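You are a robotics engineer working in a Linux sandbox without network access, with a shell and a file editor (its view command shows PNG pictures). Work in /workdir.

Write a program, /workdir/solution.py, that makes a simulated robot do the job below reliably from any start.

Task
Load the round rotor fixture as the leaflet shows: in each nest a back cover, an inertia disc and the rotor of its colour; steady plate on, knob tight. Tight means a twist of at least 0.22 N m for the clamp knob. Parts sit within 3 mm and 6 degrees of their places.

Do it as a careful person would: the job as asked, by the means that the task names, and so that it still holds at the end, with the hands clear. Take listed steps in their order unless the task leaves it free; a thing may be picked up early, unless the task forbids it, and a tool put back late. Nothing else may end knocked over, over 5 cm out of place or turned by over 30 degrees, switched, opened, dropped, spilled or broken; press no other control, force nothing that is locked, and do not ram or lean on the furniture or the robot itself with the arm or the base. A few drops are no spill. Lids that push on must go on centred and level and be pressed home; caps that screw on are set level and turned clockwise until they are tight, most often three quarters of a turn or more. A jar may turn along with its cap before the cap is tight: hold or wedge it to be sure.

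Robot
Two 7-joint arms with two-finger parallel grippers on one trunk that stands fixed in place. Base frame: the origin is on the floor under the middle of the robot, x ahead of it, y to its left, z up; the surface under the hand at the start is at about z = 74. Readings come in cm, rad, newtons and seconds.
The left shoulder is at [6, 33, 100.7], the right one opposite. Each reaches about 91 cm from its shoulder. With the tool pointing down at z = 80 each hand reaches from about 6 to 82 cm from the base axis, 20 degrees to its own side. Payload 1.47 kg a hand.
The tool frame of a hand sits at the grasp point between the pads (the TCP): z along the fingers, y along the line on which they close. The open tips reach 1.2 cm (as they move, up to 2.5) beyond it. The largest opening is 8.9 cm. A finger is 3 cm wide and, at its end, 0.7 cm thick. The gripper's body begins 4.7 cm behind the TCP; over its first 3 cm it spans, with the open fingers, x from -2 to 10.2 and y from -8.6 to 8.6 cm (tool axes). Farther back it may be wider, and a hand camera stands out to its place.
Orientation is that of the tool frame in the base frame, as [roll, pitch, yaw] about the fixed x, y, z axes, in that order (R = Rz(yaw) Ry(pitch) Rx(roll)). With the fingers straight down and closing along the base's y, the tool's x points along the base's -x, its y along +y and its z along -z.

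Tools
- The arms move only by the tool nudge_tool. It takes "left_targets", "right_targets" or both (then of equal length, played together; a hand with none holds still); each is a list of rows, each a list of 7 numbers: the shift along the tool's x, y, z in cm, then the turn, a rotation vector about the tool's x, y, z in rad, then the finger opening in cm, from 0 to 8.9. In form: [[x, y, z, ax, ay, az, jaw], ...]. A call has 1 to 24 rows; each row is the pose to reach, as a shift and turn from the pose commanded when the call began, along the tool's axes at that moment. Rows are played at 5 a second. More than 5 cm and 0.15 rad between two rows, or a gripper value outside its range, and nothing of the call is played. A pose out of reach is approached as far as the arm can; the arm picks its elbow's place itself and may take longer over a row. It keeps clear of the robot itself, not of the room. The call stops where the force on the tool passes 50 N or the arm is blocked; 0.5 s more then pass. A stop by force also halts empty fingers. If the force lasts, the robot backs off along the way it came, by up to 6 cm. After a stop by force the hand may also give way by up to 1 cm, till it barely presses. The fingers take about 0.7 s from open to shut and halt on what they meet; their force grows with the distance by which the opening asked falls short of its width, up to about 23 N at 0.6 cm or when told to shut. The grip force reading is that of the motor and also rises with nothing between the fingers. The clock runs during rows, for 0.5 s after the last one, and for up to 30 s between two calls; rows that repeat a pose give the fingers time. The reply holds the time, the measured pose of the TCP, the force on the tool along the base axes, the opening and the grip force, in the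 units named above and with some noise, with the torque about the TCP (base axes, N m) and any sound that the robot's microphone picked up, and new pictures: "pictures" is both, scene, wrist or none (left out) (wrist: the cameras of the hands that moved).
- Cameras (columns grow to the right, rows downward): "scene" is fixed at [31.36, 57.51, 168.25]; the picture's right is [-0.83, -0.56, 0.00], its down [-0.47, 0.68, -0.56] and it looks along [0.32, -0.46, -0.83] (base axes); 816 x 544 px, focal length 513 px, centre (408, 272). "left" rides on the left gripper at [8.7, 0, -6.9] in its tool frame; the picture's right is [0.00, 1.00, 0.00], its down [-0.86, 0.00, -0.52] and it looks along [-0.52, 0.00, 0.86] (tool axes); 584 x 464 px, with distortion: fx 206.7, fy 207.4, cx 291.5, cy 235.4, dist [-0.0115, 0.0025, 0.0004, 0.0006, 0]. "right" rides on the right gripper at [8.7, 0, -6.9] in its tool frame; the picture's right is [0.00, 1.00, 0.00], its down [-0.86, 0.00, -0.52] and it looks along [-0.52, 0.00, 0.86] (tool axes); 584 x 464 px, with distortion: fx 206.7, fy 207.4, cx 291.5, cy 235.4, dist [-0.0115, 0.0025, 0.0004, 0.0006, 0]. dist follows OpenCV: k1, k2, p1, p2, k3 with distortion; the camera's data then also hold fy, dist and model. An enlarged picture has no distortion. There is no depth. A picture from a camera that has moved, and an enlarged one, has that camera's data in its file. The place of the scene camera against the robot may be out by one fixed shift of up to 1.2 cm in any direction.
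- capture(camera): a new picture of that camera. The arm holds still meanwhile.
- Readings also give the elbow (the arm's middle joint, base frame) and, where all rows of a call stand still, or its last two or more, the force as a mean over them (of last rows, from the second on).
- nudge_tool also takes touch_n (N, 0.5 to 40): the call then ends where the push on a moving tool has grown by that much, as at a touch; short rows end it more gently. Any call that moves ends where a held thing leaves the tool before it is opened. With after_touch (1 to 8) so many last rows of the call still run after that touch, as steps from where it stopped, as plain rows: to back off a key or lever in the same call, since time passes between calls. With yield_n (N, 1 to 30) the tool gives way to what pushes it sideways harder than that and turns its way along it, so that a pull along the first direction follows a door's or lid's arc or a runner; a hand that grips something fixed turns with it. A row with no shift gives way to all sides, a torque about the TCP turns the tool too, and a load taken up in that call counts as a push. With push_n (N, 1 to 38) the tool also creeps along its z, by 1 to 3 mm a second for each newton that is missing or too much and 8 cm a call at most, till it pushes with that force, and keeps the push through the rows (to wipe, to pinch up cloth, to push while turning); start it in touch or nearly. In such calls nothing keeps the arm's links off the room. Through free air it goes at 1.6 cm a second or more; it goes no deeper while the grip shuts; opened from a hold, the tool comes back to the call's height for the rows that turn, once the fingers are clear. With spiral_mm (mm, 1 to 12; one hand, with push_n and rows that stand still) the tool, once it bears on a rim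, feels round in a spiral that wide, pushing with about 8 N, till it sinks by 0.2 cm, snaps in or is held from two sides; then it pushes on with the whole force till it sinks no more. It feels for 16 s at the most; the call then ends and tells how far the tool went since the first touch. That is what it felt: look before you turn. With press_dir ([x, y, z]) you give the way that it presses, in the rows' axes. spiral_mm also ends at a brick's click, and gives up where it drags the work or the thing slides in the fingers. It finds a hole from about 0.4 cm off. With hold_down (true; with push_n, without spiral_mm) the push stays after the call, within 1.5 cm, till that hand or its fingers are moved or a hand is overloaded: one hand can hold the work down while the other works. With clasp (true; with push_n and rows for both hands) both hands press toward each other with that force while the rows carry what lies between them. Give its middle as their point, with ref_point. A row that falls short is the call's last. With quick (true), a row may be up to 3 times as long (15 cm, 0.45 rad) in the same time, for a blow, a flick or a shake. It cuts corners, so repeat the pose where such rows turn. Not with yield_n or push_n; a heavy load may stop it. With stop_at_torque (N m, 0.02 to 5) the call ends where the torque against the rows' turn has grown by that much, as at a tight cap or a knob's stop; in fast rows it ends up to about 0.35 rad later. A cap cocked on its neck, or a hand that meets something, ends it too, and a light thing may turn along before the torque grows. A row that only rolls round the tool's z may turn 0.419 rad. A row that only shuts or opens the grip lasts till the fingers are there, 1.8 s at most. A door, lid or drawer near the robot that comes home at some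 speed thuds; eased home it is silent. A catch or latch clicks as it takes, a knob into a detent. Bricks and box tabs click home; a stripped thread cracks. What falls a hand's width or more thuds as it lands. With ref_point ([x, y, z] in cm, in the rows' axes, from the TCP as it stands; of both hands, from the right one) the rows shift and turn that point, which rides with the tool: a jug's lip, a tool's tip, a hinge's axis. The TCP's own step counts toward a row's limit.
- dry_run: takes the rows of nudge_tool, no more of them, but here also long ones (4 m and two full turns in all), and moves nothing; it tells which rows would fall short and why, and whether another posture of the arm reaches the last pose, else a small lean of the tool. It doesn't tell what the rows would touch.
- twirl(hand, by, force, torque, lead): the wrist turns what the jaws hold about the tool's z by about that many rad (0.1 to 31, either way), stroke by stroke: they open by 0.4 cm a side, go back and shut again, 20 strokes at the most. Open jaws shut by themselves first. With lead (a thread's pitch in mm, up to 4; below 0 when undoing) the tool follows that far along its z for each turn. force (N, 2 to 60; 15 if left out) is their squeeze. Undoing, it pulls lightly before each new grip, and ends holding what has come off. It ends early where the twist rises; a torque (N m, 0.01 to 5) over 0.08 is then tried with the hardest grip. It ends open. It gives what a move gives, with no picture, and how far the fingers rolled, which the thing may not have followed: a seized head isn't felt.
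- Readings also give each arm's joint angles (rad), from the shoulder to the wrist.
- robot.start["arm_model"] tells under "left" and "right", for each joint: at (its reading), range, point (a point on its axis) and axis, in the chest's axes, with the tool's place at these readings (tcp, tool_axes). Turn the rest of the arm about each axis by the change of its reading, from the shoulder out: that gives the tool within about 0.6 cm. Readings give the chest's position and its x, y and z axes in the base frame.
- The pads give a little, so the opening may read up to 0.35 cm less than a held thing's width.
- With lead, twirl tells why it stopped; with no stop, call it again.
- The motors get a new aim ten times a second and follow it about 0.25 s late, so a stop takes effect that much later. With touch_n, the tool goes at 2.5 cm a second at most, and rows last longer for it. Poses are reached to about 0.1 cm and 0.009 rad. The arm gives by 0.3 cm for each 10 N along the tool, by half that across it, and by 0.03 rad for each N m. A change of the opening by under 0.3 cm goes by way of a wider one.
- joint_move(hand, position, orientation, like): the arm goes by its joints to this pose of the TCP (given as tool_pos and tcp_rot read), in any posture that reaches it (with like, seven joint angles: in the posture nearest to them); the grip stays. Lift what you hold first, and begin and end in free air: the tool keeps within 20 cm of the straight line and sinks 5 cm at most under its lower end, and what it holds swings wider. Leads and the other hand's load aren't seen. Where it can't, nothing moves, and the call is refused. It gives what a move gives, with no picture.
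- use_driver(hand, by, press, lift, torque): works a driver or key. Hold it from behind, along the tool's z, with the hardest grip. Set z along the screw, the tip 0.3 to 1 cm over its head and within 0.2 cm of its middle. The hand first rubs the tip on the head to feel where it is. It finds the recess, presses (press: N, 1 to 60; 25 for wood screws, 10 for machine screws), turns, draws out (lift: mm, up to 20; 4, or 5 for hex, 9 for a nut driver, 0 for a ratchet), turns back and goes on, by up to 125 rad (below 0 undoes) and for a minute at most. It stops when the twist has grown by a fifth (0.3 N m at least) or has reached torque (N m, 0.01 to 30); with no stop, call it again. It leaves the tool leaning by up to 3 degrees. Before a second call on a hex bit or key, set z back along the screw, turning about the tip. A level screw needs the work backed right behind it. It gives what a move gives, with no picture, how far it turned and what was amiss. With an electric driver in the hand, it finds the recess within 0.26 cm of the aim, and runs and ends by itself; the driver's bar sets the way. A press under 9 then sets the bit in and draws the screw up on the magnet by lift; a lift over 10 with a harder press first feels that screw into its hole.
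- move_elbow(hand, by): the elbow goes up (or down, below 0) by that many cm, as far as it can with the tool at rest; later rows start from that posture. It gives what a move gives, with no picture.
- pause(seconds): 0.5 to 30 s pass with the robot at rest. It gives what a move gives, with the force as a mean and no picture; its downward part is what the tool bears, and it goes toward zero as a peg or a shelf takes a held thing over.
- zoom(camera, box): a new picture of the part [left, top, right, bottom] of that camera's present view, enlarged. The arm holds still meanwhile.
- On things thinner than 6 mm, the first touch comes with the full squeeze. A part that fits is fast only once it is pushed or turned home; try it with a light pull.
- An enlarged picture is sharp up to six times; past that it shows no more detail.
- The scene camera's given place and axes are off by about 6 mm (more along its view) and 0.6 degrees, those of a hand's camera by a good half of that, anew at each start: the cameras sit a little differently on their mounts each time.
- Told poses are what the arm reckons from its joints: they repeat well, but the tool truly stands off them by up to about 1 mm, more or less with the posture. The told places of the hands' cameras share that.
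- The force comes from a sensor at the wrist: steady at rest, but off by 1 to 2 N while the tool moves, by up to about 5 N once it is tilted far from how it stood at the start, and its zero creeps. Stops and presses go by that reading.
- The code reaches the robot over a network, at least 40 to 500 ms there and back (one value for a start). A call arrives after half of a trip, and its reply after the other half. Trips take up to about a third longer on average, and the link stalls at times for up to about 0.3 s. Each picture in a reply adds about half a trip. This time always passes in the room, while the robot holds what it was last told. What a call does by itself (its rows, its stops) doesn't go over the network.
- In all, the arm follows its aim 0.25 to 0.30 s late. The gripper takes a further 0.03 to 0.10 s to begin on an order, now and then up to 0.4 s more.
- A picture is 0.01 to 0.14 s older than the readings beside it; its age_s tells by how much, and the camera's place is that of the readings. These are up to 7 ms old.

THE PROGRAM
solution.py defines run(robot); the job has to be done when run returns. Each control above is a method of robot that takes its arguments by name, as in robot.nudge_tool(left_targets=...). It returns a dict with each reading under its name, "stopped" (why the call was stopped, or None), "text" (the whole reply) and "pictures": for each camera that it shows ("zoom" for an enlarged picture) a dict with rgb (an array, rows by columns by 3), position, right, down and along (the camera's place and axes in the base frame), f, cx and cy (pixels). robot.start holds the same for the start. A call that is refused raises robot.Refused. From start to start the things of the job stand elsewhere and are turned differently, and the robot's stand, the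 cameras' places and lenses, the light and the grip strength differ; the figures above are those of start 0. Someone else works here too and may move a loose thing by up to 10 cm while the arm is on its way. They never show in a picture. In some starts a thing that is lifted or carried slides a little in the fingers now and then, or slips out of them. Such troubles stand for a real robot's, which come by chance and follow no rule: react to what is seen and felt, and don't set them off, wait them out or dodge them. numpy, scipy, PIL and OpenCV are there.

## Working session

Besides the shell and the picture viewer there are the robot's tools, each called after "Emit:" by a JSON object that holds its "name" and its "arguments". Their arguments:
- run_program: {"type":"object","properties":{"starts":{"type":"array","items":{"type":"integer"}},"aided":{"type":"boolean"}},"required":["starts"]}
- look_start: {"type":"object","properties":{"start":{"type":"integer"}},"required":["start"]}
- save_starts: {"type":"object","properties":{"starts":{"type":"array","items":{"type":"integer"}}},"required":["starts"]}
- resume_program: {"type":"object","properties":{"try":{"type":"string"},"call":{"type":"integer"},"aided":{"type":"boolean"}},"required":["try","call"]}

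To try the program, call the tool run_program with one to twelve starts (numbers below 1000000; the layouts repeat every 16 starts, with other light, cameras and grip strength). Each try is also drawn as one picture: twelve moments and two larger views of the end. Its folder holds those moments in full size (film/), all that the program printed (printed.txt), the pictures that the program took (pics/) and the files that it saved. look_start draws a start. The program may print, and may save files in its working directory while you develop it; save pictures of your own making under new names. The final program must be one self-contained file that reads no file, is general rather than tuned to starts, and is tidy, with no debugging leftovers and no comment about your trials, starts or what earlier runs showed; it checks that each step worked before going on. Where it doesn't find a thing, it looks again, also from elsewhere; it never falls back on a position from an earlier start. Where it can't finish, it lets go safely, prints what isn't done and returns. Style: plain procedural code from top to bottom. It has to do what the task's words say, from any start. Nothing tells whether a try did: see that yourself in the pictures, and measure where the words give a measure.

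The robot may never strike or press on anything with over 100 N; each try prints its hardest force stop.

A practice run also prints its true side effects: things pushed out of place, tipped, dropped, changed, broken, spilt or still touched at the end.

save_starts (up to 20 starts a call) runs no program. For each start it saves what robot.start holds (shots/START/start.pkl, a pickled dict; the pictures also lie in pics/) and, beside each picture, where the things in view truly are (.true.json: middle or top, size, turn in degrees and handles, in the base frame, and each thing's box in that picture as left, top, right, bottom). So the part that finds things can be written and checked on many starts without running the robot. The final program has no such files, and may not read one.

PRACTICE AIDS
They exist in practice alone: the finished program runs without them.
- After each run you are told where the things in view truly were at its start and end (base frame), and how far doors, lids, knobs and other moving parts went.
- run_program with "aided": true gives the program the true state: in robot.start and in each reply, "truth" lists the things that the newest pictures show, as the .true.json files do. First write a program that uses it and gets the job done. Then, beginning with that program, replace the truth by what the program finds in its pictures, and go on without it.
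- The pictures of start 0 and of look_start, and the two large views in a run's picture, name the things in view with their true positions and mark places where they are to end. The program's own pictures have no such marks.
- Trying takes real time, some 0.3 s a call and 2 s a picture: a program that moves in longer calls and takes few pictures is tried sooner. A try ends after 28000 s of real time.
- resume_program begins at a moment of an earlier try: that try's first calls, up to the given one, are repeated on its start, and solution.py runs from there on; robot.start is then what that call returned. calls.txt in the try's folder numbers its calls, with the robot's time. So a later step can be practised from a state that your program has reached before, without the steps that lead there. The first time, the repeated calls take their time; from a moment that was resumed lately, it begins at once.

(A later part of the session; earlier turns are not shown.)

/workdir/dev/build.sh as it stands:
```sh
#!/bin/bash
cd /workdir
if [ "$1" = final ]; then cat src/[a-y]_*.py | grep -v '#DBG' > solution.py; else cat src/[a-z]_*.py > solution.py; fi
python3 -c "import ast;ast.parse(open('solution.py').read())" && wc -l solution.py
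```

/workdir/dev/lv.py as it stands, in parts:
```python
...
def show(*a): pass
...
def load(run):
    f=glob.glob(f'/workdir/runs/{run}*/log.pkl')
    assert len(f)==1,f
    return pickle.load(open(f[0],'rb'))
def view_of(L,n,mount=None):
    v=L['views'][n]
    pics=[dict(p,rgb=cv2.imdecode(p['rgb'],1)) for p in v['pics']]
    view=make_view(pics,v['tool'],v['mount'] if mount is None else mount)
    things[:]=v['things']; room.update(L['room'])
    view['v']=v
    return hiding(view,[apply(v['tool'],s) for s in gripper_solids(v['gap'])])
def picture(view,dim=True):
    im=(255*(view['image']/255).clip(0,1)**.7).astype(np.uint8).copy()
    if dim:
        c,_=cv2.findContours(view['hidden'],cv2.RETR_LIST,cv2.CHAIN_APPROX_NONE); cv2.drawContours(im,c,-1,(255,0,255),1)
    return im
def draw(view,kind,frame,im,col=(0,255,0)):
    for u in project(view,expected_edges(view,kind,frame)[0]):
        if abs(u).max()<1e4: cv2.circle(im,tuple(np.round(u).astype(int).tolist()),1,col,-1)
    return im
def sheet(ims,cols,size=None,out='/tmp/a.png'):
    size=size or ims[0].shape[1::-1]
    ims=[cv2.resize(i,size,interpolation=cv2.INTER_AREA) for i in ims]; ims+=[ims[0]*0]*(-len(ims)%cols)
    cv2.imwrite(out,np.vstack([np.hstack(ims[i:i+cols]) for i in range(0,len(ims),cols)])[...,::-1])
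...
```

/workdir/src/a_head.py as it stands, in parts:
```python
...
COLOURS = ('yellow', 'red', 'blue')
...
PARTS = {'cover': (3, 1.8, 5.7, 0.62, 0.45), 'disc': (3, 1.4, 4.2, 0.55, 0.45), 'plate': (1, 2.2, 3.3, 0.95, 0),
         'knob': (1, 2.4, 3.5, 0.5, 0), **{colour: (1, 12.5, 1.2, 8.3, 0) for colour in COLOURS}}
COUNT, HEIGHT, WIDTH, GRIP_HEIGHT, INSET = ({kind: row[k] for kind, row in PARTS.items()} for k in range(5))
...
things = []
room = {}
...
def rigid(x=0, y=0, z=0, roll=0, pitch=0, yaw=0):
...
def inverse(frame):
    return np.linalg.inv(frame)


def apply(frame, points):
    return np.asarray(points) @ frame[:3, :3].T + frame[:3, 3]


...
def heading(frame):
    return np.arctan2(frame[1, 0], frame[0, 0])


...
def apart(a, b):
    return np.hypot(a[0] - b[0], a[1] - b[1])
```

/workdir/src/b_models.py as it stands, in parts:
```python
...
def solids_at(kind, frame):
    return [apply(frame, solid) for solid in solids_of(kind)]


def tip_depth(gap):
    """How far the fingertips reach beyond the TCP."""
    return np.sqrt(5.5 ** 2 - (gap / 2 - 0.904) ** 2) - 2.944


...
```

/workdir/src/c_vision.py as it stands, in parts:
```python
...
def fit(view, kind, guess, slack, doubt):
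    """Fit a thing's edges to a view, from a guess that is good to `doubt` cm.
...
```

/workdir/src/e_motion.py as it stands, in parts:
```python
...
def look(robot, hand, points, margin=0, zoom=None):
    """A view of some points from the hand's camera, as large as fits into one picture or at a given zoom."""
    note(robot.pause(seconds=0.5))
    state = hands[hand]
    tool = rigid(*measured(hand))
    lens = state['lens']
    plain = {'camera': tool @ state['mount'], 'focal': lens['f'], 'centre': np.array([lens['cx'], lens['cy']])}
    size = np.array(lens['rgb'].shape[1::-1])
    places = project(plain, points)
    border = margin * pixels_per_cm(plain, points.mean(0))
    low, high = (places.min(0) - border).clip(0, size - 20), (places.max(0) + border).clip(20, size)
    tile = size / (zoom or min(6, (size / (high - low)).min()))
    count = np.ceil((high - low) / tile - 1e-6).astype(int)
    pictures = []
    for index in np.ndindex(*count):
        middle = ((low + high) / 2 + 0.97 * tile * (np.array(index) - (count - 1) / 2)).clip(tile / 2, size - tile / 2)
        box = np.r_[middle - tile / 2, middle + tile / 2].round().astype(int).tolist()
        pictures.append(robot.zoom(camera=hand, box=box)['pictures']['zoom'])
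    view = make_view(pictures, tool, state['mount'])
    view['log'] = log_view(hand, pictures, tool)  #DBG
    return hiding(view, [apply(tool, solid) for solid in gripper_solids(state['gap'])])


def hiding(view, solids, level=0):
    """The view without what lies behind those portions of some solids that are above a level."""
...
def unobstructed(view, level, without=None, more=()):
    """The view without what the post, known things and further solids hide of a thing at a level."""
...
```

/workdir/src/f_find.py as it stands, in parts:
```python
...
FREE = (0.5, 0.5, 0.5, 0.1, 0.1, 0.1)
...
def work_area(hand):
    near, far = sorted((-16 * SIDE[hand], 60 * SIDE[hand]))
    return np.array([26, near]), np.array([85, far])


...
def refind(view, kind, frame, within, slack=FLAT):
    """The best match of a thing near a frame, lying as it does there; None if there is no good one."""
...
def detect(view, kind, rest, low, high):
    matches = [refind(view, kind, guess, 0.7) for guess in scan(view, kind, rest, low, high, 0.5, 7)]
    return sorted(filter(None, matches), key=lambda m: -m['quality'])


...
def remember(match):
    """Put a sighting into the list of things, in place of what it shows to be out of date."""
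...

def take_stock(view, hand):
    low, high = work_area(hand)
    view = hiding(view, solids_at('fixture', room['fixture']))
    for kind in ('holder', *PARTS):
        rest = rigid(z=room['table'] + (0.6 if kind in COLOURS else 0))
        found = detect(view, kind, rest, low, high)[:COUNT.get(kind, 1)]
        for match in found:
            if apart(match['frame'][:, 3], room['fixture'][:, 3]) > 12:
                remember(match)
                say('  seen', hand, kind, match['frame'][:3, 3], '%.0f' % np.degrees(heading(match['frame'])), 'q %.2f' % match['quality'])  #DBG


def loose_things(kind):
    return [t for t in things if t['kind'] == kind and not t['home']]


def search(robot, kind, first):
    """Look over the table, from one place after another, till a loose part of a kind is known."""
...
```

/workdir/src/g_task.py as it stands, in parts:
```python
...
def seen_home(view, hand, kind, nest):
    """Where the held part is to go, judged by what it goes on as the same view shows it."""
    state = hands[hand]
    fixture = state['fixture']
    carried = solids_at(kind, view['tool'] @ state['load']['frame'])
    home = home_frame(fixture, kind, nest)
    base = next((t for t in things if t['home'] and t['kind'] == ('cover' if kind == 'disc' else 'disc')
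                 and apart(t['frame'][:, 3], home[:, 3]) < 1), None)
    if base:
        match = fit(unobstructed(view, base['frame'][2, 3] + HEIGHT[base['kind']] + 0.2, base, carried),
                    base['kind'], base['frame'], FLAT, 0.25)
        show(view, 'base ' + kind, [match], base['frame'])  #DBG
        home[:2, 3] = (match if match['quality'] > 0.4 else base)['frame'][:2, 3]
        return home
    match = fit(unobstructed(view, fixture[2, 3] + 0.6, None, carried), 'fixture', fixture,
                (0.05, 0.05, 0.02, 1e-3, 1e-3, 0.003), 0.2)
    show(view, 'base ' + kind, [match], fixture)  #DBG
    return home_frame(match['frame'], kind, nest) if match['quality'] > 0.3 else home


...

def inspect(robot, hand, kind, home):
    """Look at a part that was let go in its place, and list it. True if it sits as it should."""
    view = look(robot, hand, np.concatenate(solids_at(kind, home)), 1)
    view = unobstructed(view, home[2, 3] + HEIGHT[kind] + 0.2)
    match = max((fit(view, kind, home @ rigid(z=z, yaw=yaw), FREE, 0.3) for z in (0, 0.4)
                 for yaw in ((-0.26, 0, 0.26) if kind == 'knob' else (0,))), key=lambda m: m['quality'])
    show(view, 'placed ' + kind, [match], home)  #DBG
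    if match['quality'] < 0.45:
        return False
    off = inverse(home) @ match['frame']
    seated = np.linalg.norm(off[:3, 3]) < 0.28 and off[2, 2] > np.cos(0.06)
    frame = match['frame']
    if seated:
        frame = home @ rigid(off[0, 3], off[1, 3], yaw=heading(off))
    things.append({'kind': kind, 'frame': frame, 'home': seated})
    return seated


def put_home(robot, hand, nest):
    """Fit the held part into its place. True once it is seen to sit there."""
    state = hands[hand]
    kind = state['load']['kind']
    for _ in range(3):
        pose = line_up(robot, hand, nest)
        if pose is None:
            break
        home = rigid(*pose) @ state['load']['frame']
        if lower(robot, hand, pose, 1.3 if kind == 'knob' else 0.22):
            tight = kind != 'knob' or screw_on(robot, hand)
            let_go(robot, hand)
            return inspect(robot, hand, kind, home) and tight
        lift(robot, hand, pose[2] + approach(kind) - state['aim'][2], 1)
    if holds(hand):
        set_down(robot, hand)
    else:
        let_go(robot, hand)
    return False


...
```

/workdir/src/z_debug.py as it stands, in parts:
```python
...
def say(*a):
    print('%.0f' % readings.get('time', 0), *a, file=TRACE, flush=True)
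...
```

View /tmp/a.png

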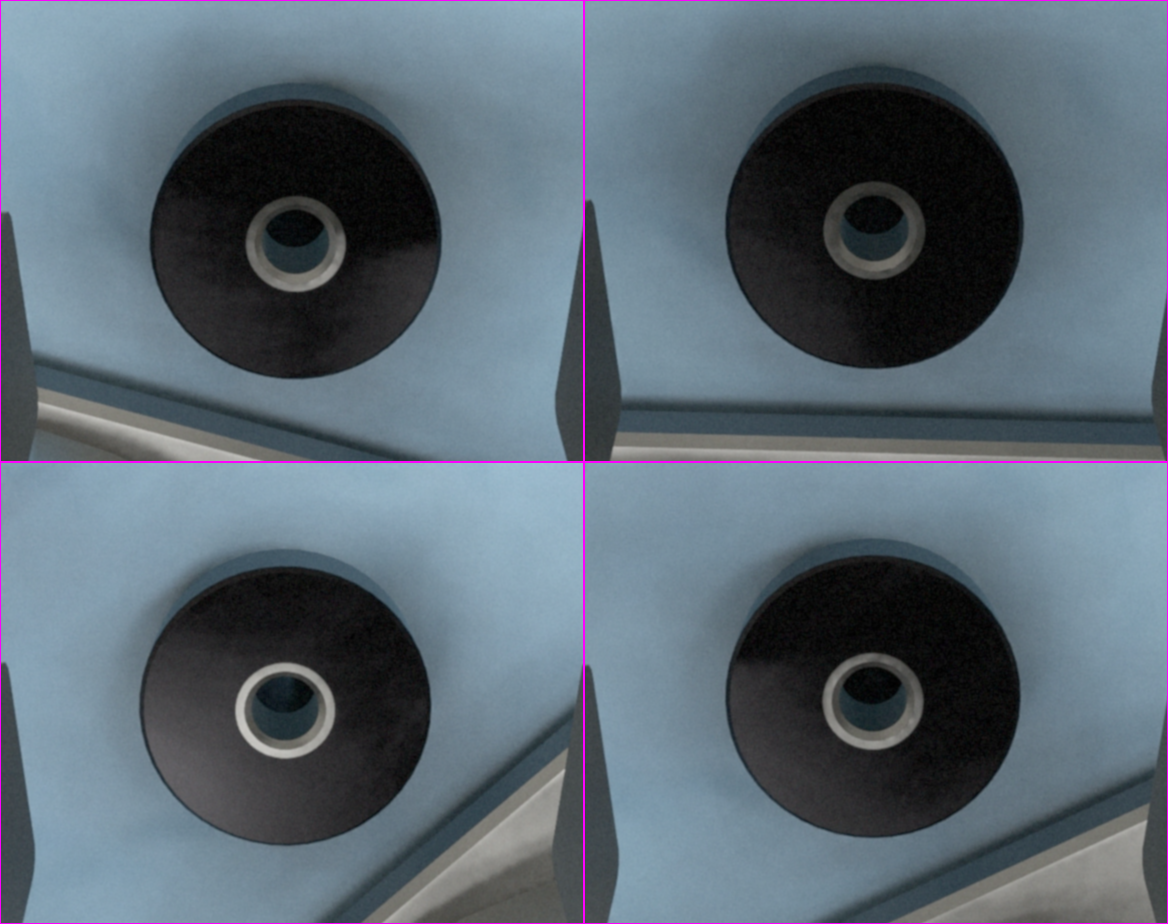

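```bash
cd /workdir; sed -i "s/for solid in gripper_solids(state\['gap'\])\])/for solid in gripper_solids(state['gap'])[:-1]])/" src/e_motion.py; sed -i "s/gripper_solids(v\['gap'\])\])/gripper_solids(v['gap'])[:-1]])/" dev/lv.py; grep -n "gripper_solids" src/e_motion.py dev/lv.py; python3 dev/lv.py 013 11 16 19 29 12 23
```

```text
src/e_motion.py:89:    return hiding(view, [apply(tool, solid) for solid in gripper_solids(state['gap'])[:-1]])
dev/lv.py:18:    return hiding(view,[apply(v['tool'],s) for s in gripper_solids(v['gap'])[:-1]])
```

View /tmp/a.png

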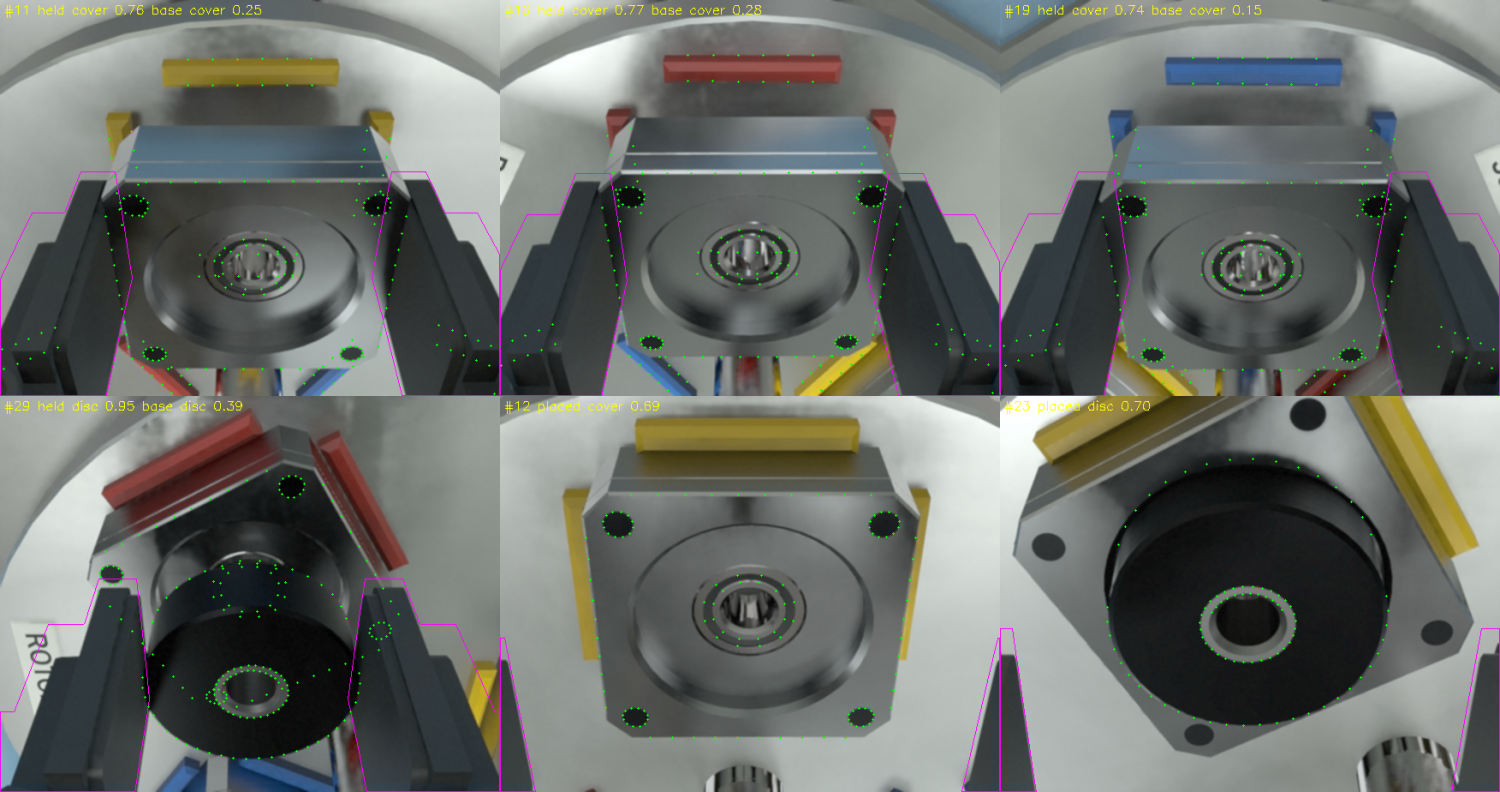

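```bash
cd /workdir; python3 - <<'EOF'
import re
p='src/f_find.py'; s=open(p).read()
old=s[s.index("def take_stock"):s.index("def loose_things")]
new='''def take_stock(view, hand):
    low, high = work_area(hand)
    view = hiding(view, solids_at('fixture', room['fixture']))
    found = [match for kind in ('holder', *PARTS)
             for match in detect(view, kind, rigid(z=room['table'] + (0.6 if kind in COLOURS else 0)), low, high)]
    taken = []
    for match in sorted(found, key=lambda m: -m['quality']):
        kind, place = match['kind'], match['frame'][:, 3]
        rivals = [m for m in taken if 'holder' not in (kind, m['kind']) and apart(m['frame'][:, 3], place) < 3]
        if not rivals and sum(m['kind'] == kind for m in taken) < COUNT.get(kind, 1) \\
                and apart(place, room['fixture'][:, 3]) > 12:
            taken.append(match)
            remember(match)
            say('  seen', hand, kind, match['frame'][:3, 3], '%.0f' % np.degrees(heading(match['frame'])), 'q %.2f' % match['quality'])  #DBG


'''
s=s.replace(old,new); open(p,'w').write(s)
p='src/g_task.py'; s=open(p).read()
old=s[s.index("def inspect"):s.index("def put_home")]
new='''def inspect(robot, hand, kind, home):
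    """Look at a part that was let go in its place, and list it. True if it sits as it should."""
    view = look(robot, hand, np.concatenate(solids_at(kind, home)), 1)
    view = unobstructed(view, home[2, 3] + HEIGHT[kind] + 0.2)
    match = refind(view, kind, home, 0.4)
    show(view, 'placed ' + kind, [match], home)  #DBG
    seated = bool(match) and apart(match['frame'][:, 3], home[:, 3]) < 0.22
    if not seated:
        match = max((fit(view, kind, home @ rigid(z=z), FREE, 0.3) for z in (0, 0.3, 0.6)), key=lambda m: m['quality'])
        show(view, 'astray ' + kind, [match], home)  #DBG
    if match['quality'] > 0.45:
        things.append({'kind': kind, 'frame': match['frame'], 'home': seated})
    return seated


'''
s=s.replace(old,new)
s=s.replace("if match['quality'] > 0.4 else base","if match['quality'] > 0.25 else base").replace("if match['quality'] > 0.3 else home","if match['quality'] > 0.2 else home")
open(p,'w').write(s)
EOF
dev/build.sh
```

```text
1174 solution.py
```

Emit:
{"name": "run_program", "arguments": {"starts": [0]}}

```text
start 0: the program ran to its end; ended at 458 s after 252 calls; force stops 0; side effects: none; picture: runs/014_start0/film.png
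truly, at the start (base frame, cm): small back cover middle [66.7, 22.5, 74.9], turned -89.0 degrees; small inertia disc middle [73.4, -2.6, 74.7], turned -49.0 degrees; red banded short rotor middle [64.9, -34.3, 80.8], turned -92.0 degrees; small back cover middle [55.7, 33.1, 74.9], turned -116.0 degrees; small inertia disc middle [59.3, 18.4, 74.7], turned -73.0 degrees; yellow banded short rotor middle [65.3, -22.3, 80.8], turned -92.0 degrees; small back cover middle [60.7, 43.3, 74.9], turned -56.0 degrees; small inertia disc middle [33.9, 33.3, 74.7], turned 99.0 degrees; blue banded short rotor middle [65.1, -28.3, 80.8], turned -92.0 degrees; steady plate middle [50.9, -20.8, 75.1], turned 14.0 degrees; clamp knob middle [77.3, -27.2, 75.2], turned -112.0 degrees
truly, at the end (base frame, cm): small back cover middle [55.2, -5.2, 77.5], turned 150.0 degrees; small inertia disc middle [55.3, 6.2, 78.6], turned 85.0 degrees; red banded short rotor middle [64.9, -34.3, 80.8], turned -92.0 degrees; small back cover middle [55.3, 6.2, 77.5], turned 30.0 degrees; small inertia disc middle [65.1, 0.6, 78.6], turned -85.0 degrees; yellow banded short rotor middle [60.4, -16.8, 75.4], turned -108.0 degrees; small back cover middle [65.2, 0.6, 77.5], turned -90.0 degrees; small inertia disc middle [55.2, -5.2, 78.6], turned -17.0 degrees; blue banded short rotor middle [65.1, -28.3, 80.8], turned -92.0 degrees; steady plate middle [50.9, -20.8, 75.1], turned 14.0 degrees; clamp knob middle [77.3, -27.2, 75.2], turned -112.0 degrees
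Stopped: the part was not found. Not done: yellow rotor, red rotor, blue rotor, steady plate, clamp knob.
41 views; 8 plans; 0 presses; 2 stops; 0 not found
```

```bash
cd /workdir; grep -v "seen " runs/014_start0/trace.txt | sed -n '12,200p' | cut -c1-220
```

```text
78 === plan cover 0 left [61.056 43.473 76.934  3.142  0.     0.601] direct True cost -0.0
97 go left [61.056 43.473 81.614  3.142  0.     0.601] via [57. -0. 98.] [61. 43. 98.]
106   #10 pick cover q 0.83 at [60.828 43.319 74.065] off [ 0.175  0.002 -0.049] [ 0.    -0.    -0.001]
110 gripped cover left gap 5.68 err [ 0.032 -0.013  0.005] [-0.7, -0.5, 0.3]
111 go left [65.623  0.474 81.233  3.142  0.002  0.001] via [61. 44. 84.] [66.  0. 84.]
117   #11 held cover q 0.74 at [64.968  0.484 78.358] off [-0.049  0.006 -0.096] [-0.004  0.001  0.002]
117   #11 base cover q 0.25 at [58.535  0.462 76.609] off [ 0.011 -0.001  0.002] [-0.    -0.     0.001]
117 line up cover [ 0.058 -0.012  0.099  0.004 -0.001 -0.001]
123 lower cover 0 [ 0.05  -0.001 -0.022] [0.0, -0.2, 0.6] 5.68
126   #12 placed cover q 0.69 at [65.16   0.436 76.596] off [ 0.025 -0.043 -0.014] [-0.    -0.    -0.003]
126 === plan cover 1 left [56.08  32.854 76.938  3.142 -0.    -0.447] direct True cost 2.4
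128 go left [56.08  32.854 81.618  3.142 -0.    -0.447] via [66.  0. 85.] [56. 33. 85.]
132   #13 pick cover q 0.75 at [55.793 33.    74.077] off [ 0.009 -0.128 -0.041] [-0.    -0.     0.002]
136 gripped cover left gap 5.73 err [-0.038 -0.037  0.043] [-0.1, -0.3, 0.6]
138 go left [55.014  6.541 81.258  3.145  0.001  2.096] via [56. 33. 84.] [55.  7. 84.]
144   #14 held cover q 0.79 at [55.288  6.031 78.025] off [-0.165  0.011 -0.433] [ 0.003 -0.009  0.003]
144   #14 base cover q 0.32 at [58.44   0.536 76.602] off [-0.083  0.074 -0.006] [-0. -0.  0.]
144 line up cover [-0.181  0.244  0.42  -0.003  0.009 -0.002]
147   #15 held cover q 0.78 at [55.15   6.237 78.371] off [0.002 0.002 0.001] [ 0.  0. -0.]
147   #15 base cover q 0.23 at [58.478  0.512 76.601] off [-0.045  0.049 -0.007] [-0. -0.  0.]
147 line up cover [ 0.041 -0.027 -0.001 -0.    -0.     0.   ]
152 lower cover 0 [ 0.077 -0.008 -0.037] [-0.4, -0.2, 0.3] 5.68
155   #16 placed cover q 0.67 at [55.238  6.221 76.565] off [-0.036 -0.062 -0.032] [-0.    -0.    -0.004]
155 === plan cover 2 left [67.109 22.525 76.937  3.142  0.     0.01 ] direct True cost 1.5
157 go left [67.109 22.525 81.617  3.142  0.     0.01 ] via [55.  7. 84.] [67. 23. 84.]
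162   #17 pick cover q 0.79 at [66.833 22.485 74.068] off [ 0.174 -0.037 -0.049] [ 0. -0. -0.]
167 gripped cover left gap 5.73 err [-0.072  0.     0.012] [0.0, -0.3, 0.0]
168 go left [55.054 -5.58  81.212  3.14  -0.002 -2.087] via [67. 23. 89.] [48.  0. 89.] [55. -6. 89.]
177   #18 held cover q 0.74 at [55.258 -5.157 78.265] off [-0.126  0.011 -0.132] [-0.001 -0.002  0.007]
177   #18 base cover q 0.16 at [58.496  0.45  76.596] off [-0.027 -0.013 -0.012] [-0.     0.     0.001]
177 line up cover [-0.081 -0.105  0.131  0.001  0.002 -0.007]
183 lower cover 0 [-0.003 -0.026 -0.013] [-0.5, 0.3, 0.2] 5.73
186   #19 placed cover q 0.77 at [55.236 -5.293 76.59 ] off [ 0.029  0.021 -0.02 ] [ 0. -0.  0.]
186 === plan disc 0 left [59.67  18.301 77.092  3.142  0.    -0.326] direct True cost -0.9
188 go left [59.67  18.301 81.442  3.142  0.    -0.326] via [55. -6. 88.] [62.  7. 88.] [60. 18. 88.]
194   #20 pick disc q 1.00 at [59.33  18.387 74.115] off [ 0.09  -0.053 -0.003] [ 0.  0. -0.]
200 gripped disc left gap 4.16 err [0.053 0.027 0.011] [0.1, 0.0, -0.3]
202 go left [65.555  0.221 82.694  3.143 -0.003 -0.522] via [60. 18. 83.] [69.  7. 83.] [66.  0. 83.]
206   #21 held disc q 0.93 at [65.07   0.516 79.602] off [-0.089  0.004 -0.133] [-0.002  0.014 -0.   ]
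206   #21 base disc q 0.42 at [65.165  0.45  76.594] off [ 0.005  0.014 -0.002] [ 0. -0. -0.]
206 line up disc [ 0.077 -0.057  0.14   0.002 -0.014 -0.   ]
211 lower disc 0 [ 0.059  0.006 -0.024] [-0.3, -0.2, 0.2] 4.16
215   #22 placed disc q 0.89 at [65.25   0.411 77.908] off [0.093 0.008 0.   ] [-0.  0. -0.]
215 === plan disc 1 right [73.438 -2.531 77.254  3.142 -0.36   0.28 ] direct True cost 3.0
217 go left [ 34.     44.    106.      3.142   0.      0.   ] via [66.  0. 98.] [ 34.  44. 106.]
221 go right [73.438 -2.531 81.604  3.142 -0.36   0.28 ] via [ 34. -44. 106.] [ 73.  -3. 106.]
228   #23 pick disc q 1.00 at [73.364 -2.661 74.119] off [-0.088 -0.132  0.001] [-0. -0.  0.]
234 gripped disc right gap 4.16 err [-0.042  0.104 -0.005] [0.6, -0.2, -0.1]
235 go right [55.162  6.241 83.047  3.141 -0.361 -0.26 ] via [73. -3. 85.] [62. 14. 85.] [55.  6. 85.]
240   #24 held disc q 0.70 at [54.857  6.262 79.624] off [-0.263 -0.032 -0.336] [-0.007  0.088 -0.   ]
240   #24 base disc q 0.21 at [55.22   6.448 76.565] off [ 0.206 -0.097  0.   ] [-0.     0.    -0.067]
240 line up disc [ 0.027  0.005  0.345  0.007 -0.088 -0.003]
243   #25 held disc q 0.90 at [55.552  6.117 80.52 ] off [0.365 0.008 0.576] [ 0.002 -0.125 -0.   ]
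243   #25 base disc q 0.21 at [55.093  5.975 76.565] off [-0.141  0.248  0.   ] [-0.     0.     0.083]
243 line up disc [-0.    -0.001 -0.546 -0.003  0.125  0.001]
245   #26 held disc q 0.80 at [54.964  6.202 79.549] off [-0.261 -0.008 -0.341] [-0.003  0.067 -0.   ]
245   #26 base disc q 0.22 at [55.253  6.534 76.565] off [ 0.264 -0.169  0.   ] [-0.     0.    -0.099]
245 line up disc [ 0.039 -0.013  0.348  0.004 -0.067 -0.001]
246 go right [54.987 17.995 80.386  3.149 -0.391  0.783] via [55.  6. 83.] [55. 18. 83.]
253 set down disc [55.    18.    74.118] True
256 === plan disc 1 left [55.435 17.884 77.092  3.142 -0.    -0.262] direct True cost 0.4
257 go right [ 34.    -44.    106.      3.142   0.      0.   ] via [ 55.  18. 106.] [ 34. -44. 106.]
264 go left [55.435 17.884 81.442  3.142  0.    -0.262] via [ 34.  44. 106.] [ 55.  18. 106.]
269   #27 pick disc q 1.00 at [55.273 18.11  74.118] off [ 0.271 -0.115 -0.   ] [0. 0. 0.]
273 gripped disc left gap 4.16 err [-0.008 -0.034  0.008] [-0.2, 0.1, 0.1]
274 go left [55.202  6.634 82.667  3.138  0.     1.572] via [56. 18. 83.] [55.  7. 83.]
279   #28 held disc q 0.94 at [55.214  6.048 79.545] off [-0.103  0.01  -0.183] [-0.003  0.012 -0.   ]
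279   #28 base disc q 0.46 at [55.231  6.195 76.562] off [-0.018  0.019 -0.003] [ 0.    -0.    -0.001]
279 line up disc [ 0.035  0.086  0.19   0.003 -0.012  0.   ]
284 lower disc 0 [ 0.063 -0.01  -0.037] [-0.1, 0.2, 0.4] 4.16
288   #29 placed disc q 0.94 at [55.295  6.205 77.904] off [ 0.01  -0.064 -0.001] [-0.  0. -0.]
288 === plan disc 2 left [33.732 33.496 77.197  3.142 -0.18   2.272] direct True cost 4.4
290 go left [33.732 33.496 81.547  3.142 -0.18   2.272] via [55.  7. 84.] [34. 33. 84.]
294   #30 pick disc q 1.00 at [33.828 33.3   74.116] off [-0.12   0.103 -0.001] [-0. -0. -0.]
298 gripped disc left gap 4.2 err [-0.045 -0.036  0.024] [0.0, -0.5, 0.0]
299 go left [55.639 -5.145 82.824  3.141 -0.183  0.264] via [34. 34. 86.] [56. -5. 86.]
305   #31 held disc q 0.81 at [55.325 -5.181 79.508] off [-0.006  0.008 -0.198] [0.   0.01 0.  ]
305   #31 base disc q 0.28 at [55.331 -5.239 76.59 ] off [-0.095  0.055  0.001] [ 0.     0.    -0.001]
305 line up disc [ 0.072  0.005  0.203 -0.    -0.01   0.   ]
310 lower disc 0 [-0.002 -0.02   0.184] [-0.8, 0.9, -0.4] 4.2
314   #32 placed disc q 0.88 at [55.217 -5.274 77.91 ] off [-0.119 -0.005  0.   ] [ 0. -0.  0.]
314 === plan yellow 0 right [ 65.304 -22.17   85.565   3.142   0.      0.193] direct True cost -0.2
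315 go left [ 34.     44.    106.      3.142   0.      0.   ] via [ 56.  -5. 106.] [ 34.  44. 106.]
320 go right [ 65.304 -22.17   93.265   3.142   0.      0.193] via [ 34. -44. 106.] [ 65. -22. 106.]
325   #33 pick yellow q 0.83 at [ 65.198 -22.271  74.723] off [-0.099 -0.109  0.006] [ 0. -0.  0.]
331 gripped yellow right gap 1.16 err [ 0.065 -0.025 -0.051] [0.3, -0.7, -0.3]
332 go right [65.109  0.602 93.315  3.137 -0.002  0.525] via [ 65. -22.  93.] [65.  1. 93.]
337   #34 held yellow q 0.42 at [67.114  1.424 82.492] off [ 2.316 -0.257 -0.044] [-0.075 -0.244  0.009]
337 go right [ 63.958 -14.941  87.904   3.138  -0.002   1.571] via [65.  1. 93.] [ 64. -15.  93.]
341 STOP right None [ 63.958 -14.941  87.904   3.138  -0.002   1.571] [ 0.172  0.151  0.756 -0.011 -0.003  0.002]
341 set down yellow [ 64.    -15.     74.118] False
344 STOP right None [ 64.124 -14.799  95.366   3.128  -0.005   1.573] [-0.104 -0.151 -0.786  0.013 -0.002 -0.001]
344 go right [ 49.    -32.    118.      3.142   0.     -1.571] via [ 64. -15. 112.] [ 49. -32. 118.]
353 go left [ 49.     32.    118.      3.142   0.      1.571] via [ 34.  44. 118.] [ 49.  32. 118.]
366 go right [ 42.    -14.    118.      3.142   0.     -2.5  ] via NO ROUTE
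366 go left [ 42.     14.    118.      3.142   0.      2.5  ] via NO ROUTE
366 go right [ 52.    -12.    114.      3.142   0.      1.571] via [ 49. -32. 118.] [ 52. -12. 118.]
384 go right [ 34.    -44.    106.      3.142   0.      0.   ] via [ 52. -12. 114.] [ 34. -44. 114.]
397 go left [ 52.     12.    114.      3.142   0.     -1.571] via [ 49.  32. 118.] [ 52.  12. 118.]
405 go left [ 34.     44.    106.      3.142   0.      0.   ] via [ 52.  12. 114.] [ 34.  44. 114.]
419 go right [ 55.    -20.    105.      3.142  -0.5    -0.5  ] via [ 34. -44. 106.] [ 55. -20. 106.]
423 go right [ 34.    -44.    106.      3.142   0.      0.   ] via [ 55. -20. 106.] [ 34. -44. 106.]
438 go left [ 55.     20.    105.      3.142  -0.5     0.5  ] via [ 34.  44. 106.] [ 55.  20. 106.]
442 go left [ 34.     44.    106.      3.142   0.      0.   ] via [ 55.  20. 106.] [ 34.  44. 106.]
457 go right [ 34.    -44.    106.      3.142   0.      0.   ] via [ 34. -44. 106.] [ 34. -44. 106.]
```

View /workdir/runs/014_start0/film.png

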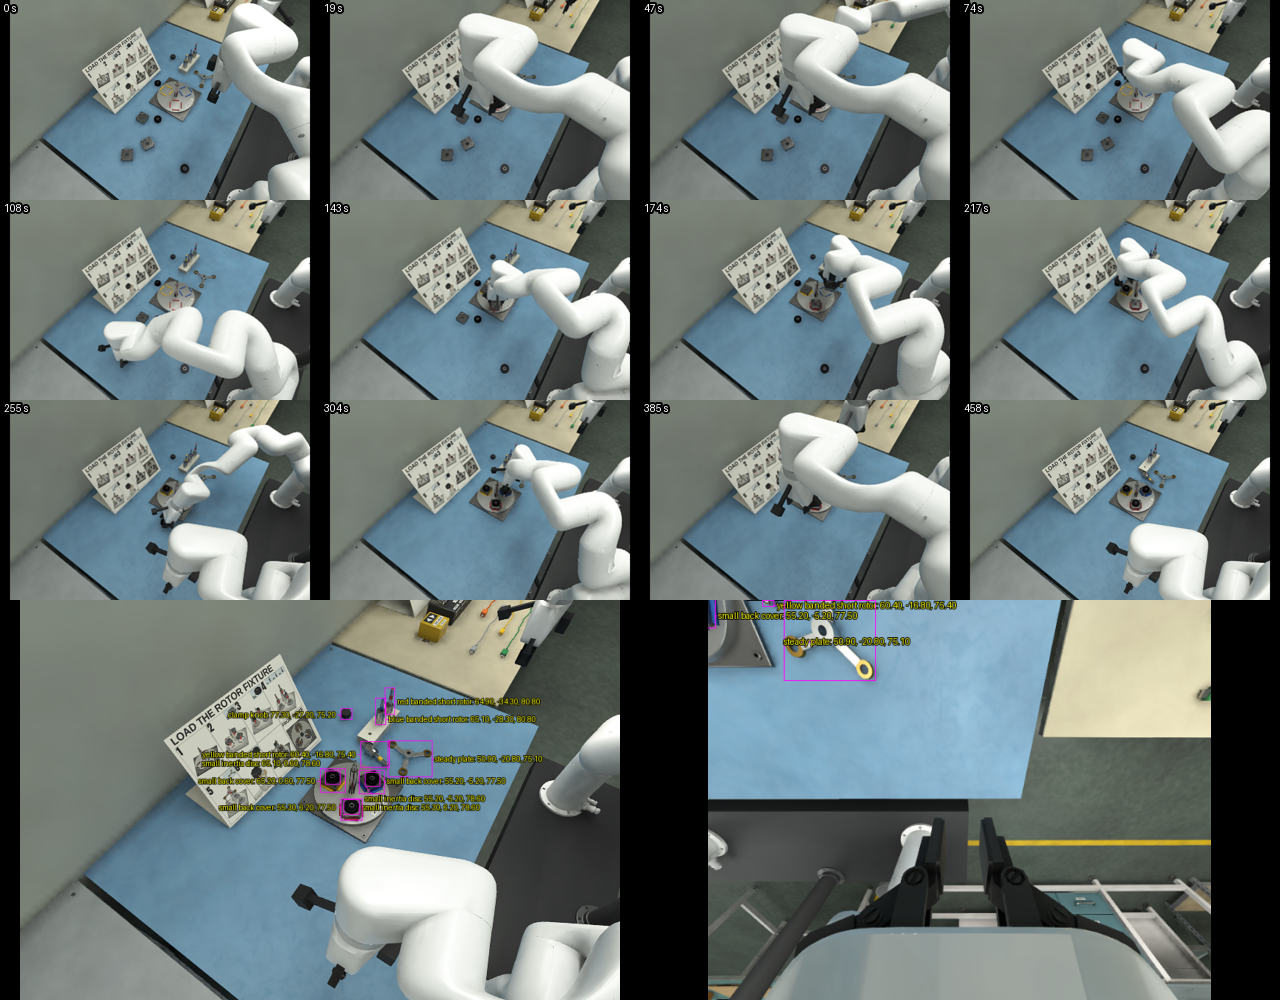

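```bash
cd /workdir; python3 dev/lv.py 014 24 25 33 34; sed -n '1,400p' runs/014_start0/calls.txt | sed -n '165,200p' | cut -c1-200
```

```text
165 293.7 s zoom
166 294.8 s nudge_tool
167 296.2 s nudge_tool
168 297.7 s nudge_tool
169 299.0 s nudge_tool
170 304.3 s nudge_tool
171 305.4 s pause
172 305.6 s zoom
173 306.7 s nudge_tool
174 307.7 s nudge_tool
175 310.1 s nudge_tool
176 311.4 s nudge_tool
177 312.5 s nudge_tool
178 313.6 s pause
179 313.8 s zoom
180 315.4 s nudge_tool
181 320.3 s nudge_tool
182 324.0 s nudge_tool
183 325.2 s pause
184 325.3 s zoom
185 326.5 s nudge_tool
186 329.3 s nudge_tool
187 330.6 s nudge_tool
188 332.3 s nudge_tool
189 335.6 s nudge_tool
190 336.8 s pause
191 337.0 s zoom
192 341.0 s nudge_tool
193 342.7 s nudge_tool
194 344.1 s nudge_tool
195 349.8 s nudge_tool
196 351.5 s nudge_tool
197 352.6 s pause
198 352.7 s zoom
199 352.9 s zoom
200 353.2 s zoom
```

View /tmp/a.png

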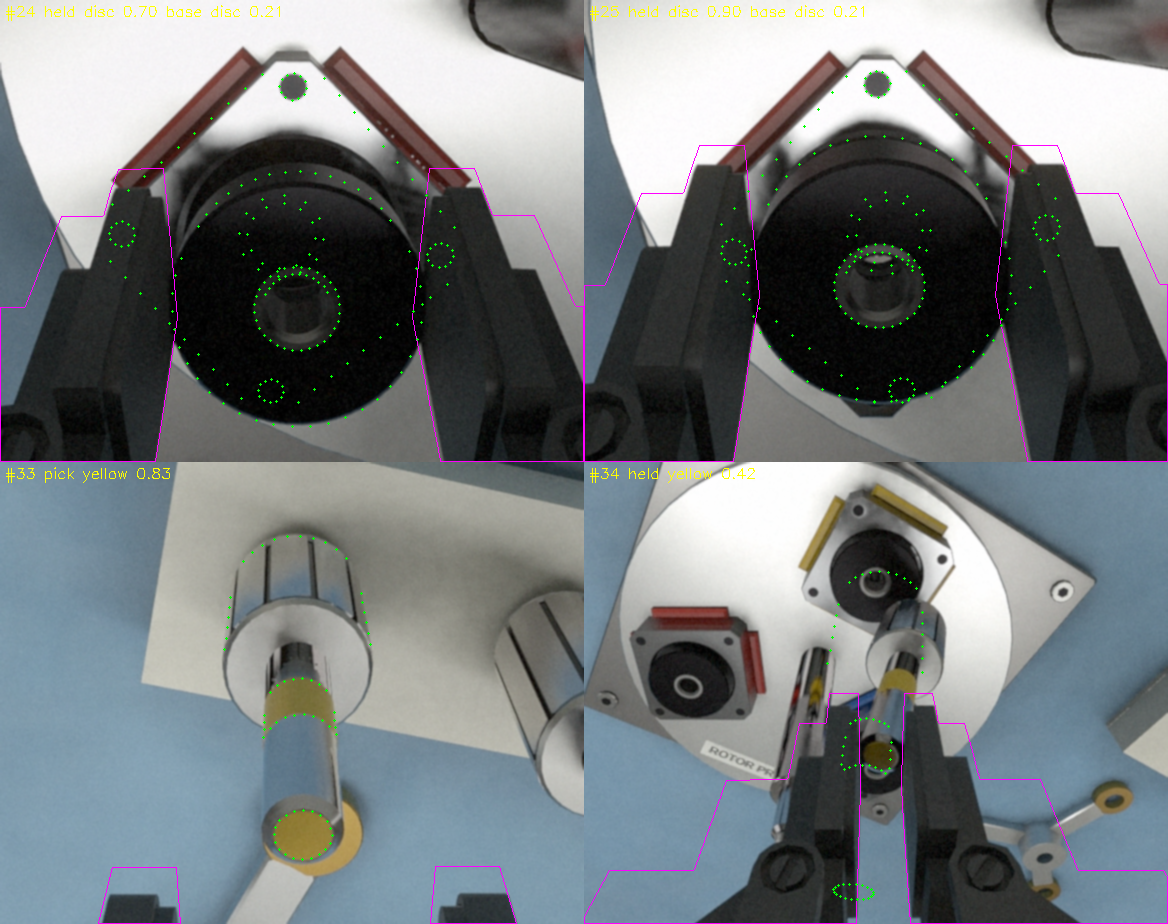

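```bash
cd /workdir; cat > /tmp/t1.py <<'EOF'
__name__='x'
exec(open('/workdir/dev/lv.py').read())
L=load('014')
view=view_of(L,34); ld=view['v']['load']; print(ld['frame'], view['focal'], view['v']['gap'], view['v']['mount'])
im0=picture(view,False)
ims=[draw(view,'yellow',view['tool']@ld['frame'],im0.copy())]
res=[]
pads = rigid(z=tip_depth(1.2) - 0.5)
for slide in np.arange(0,3,.4):
  for sw in (-.2,-.1,0,.1,.2):
    for ro in (-.15,-.08,0,.08,.15):
        g=view['tool']@pads@rigid(pitch=sw,roll=ro)@rigid(z=slide)@inverse(pads)@ld['frame']
        m=fit(view,'yellow',g,FREE,.3); res.append((m['quality'],slide,sw,ro,m))
res.sort(key=lambda r:-r[0])
for r in res[:8]:
    f=inverse(view['tool'])@r[4]['frame']; print(r[:4],f[:3,3],f[:3,2],apply(f,[0,0,12.5]))
ims.append(draw(view,'yellow',res[0][4]['frame'],im0.copy()))
sheet([i[90:370,180:430] for i in ims],2,(750,840))
EOF
python3 /tmp/t1.py; ls runs/014_start0/pics | tail -5; ls runs/014_start0/film
```

```text
[[ 1.    -0.     0.002 -0.077]
 [-0.    -1.     0.004  0.   ]
 [ 0.002 -0.004 -1.    10.786]
 [ 0.     0.     0.     1.   ]] 490.9 1.16 [[-0.004 -0.858 -0.514  8.468]
 [ 1.    -0.002 -0.003 -0.191]
 [ 0.002 -0.514  0.858 -7.573]
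 [ 0.     0.     0.     1.   ]]
(np.float64(0.5263157894736842), np.float64(1.6), 0.1, -0.15) [ 0.561  1.49  12.316] [-0.015 -0.128 -0.992] [ 0.37  -0.108 -0.08 ]
(np.float64(0.5), np.float64(1.6), 0, -0.15) [-0.671  1.906 13.058] [ 0.037 -0.179 -0.983] [-0.206 -0.334  0.769]
(np.float64(0.4909090909090909), np.float64(2.4000000000000004), -0.1, -0.15) [-0.877  1.825 13.266] [ 0.074 -0.161 -0.984] [ 0.042 -0.193  0.964]
(np.float64(0.48214285714285715), np.float64(2.8000000000000003), -0.1, -0.15) [-0.905  1.84  13.346] [ 0.073 -0.161 -0.984] [ 0.008 -0.171  1.042]
(np.float64(0.43103448275862066), np.float64(2.0), 0.1, -0.15) [ 0.78   1.547 12.542] [-0.057 -0.133 -0.989] [ 0.064 -0.117  0.174]
(np.float64(0.4262295081967213), np.float64(2.8000000000000003), 0.1, -0.15) [ 0.656  1.968 13.975] [-0.104 -0.167 -0.98 ] [-0.649 -0.116  1.719]
(np.float64(0.4067796610169492), np.float64(2.4000000000000004), 0.2, -0.08) [ 2.09   1.405 12.285] [-0.15  -0.121 -0.981] [ 0.22  -0.106  0.018]
(np.float64(0.40404040404040403), np.float64(0.0), 0.2, -0.08) [ 1.28   1.385 10.485] [-0.139 -0.184 -0.973] [-0.457 -0.915 -1.678]
284_zoom.png
285_zoom.json
285_zoom.png
286_zoom.json
286_zoom.png
00_0s.png
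01_19s.png
02_47s.png
03_74s.png
04_108s.png
05_143s.png
06_174s.png
07_217s.png
08_255s.png
09_304s.png
10_385s.png
11_458s.png
```

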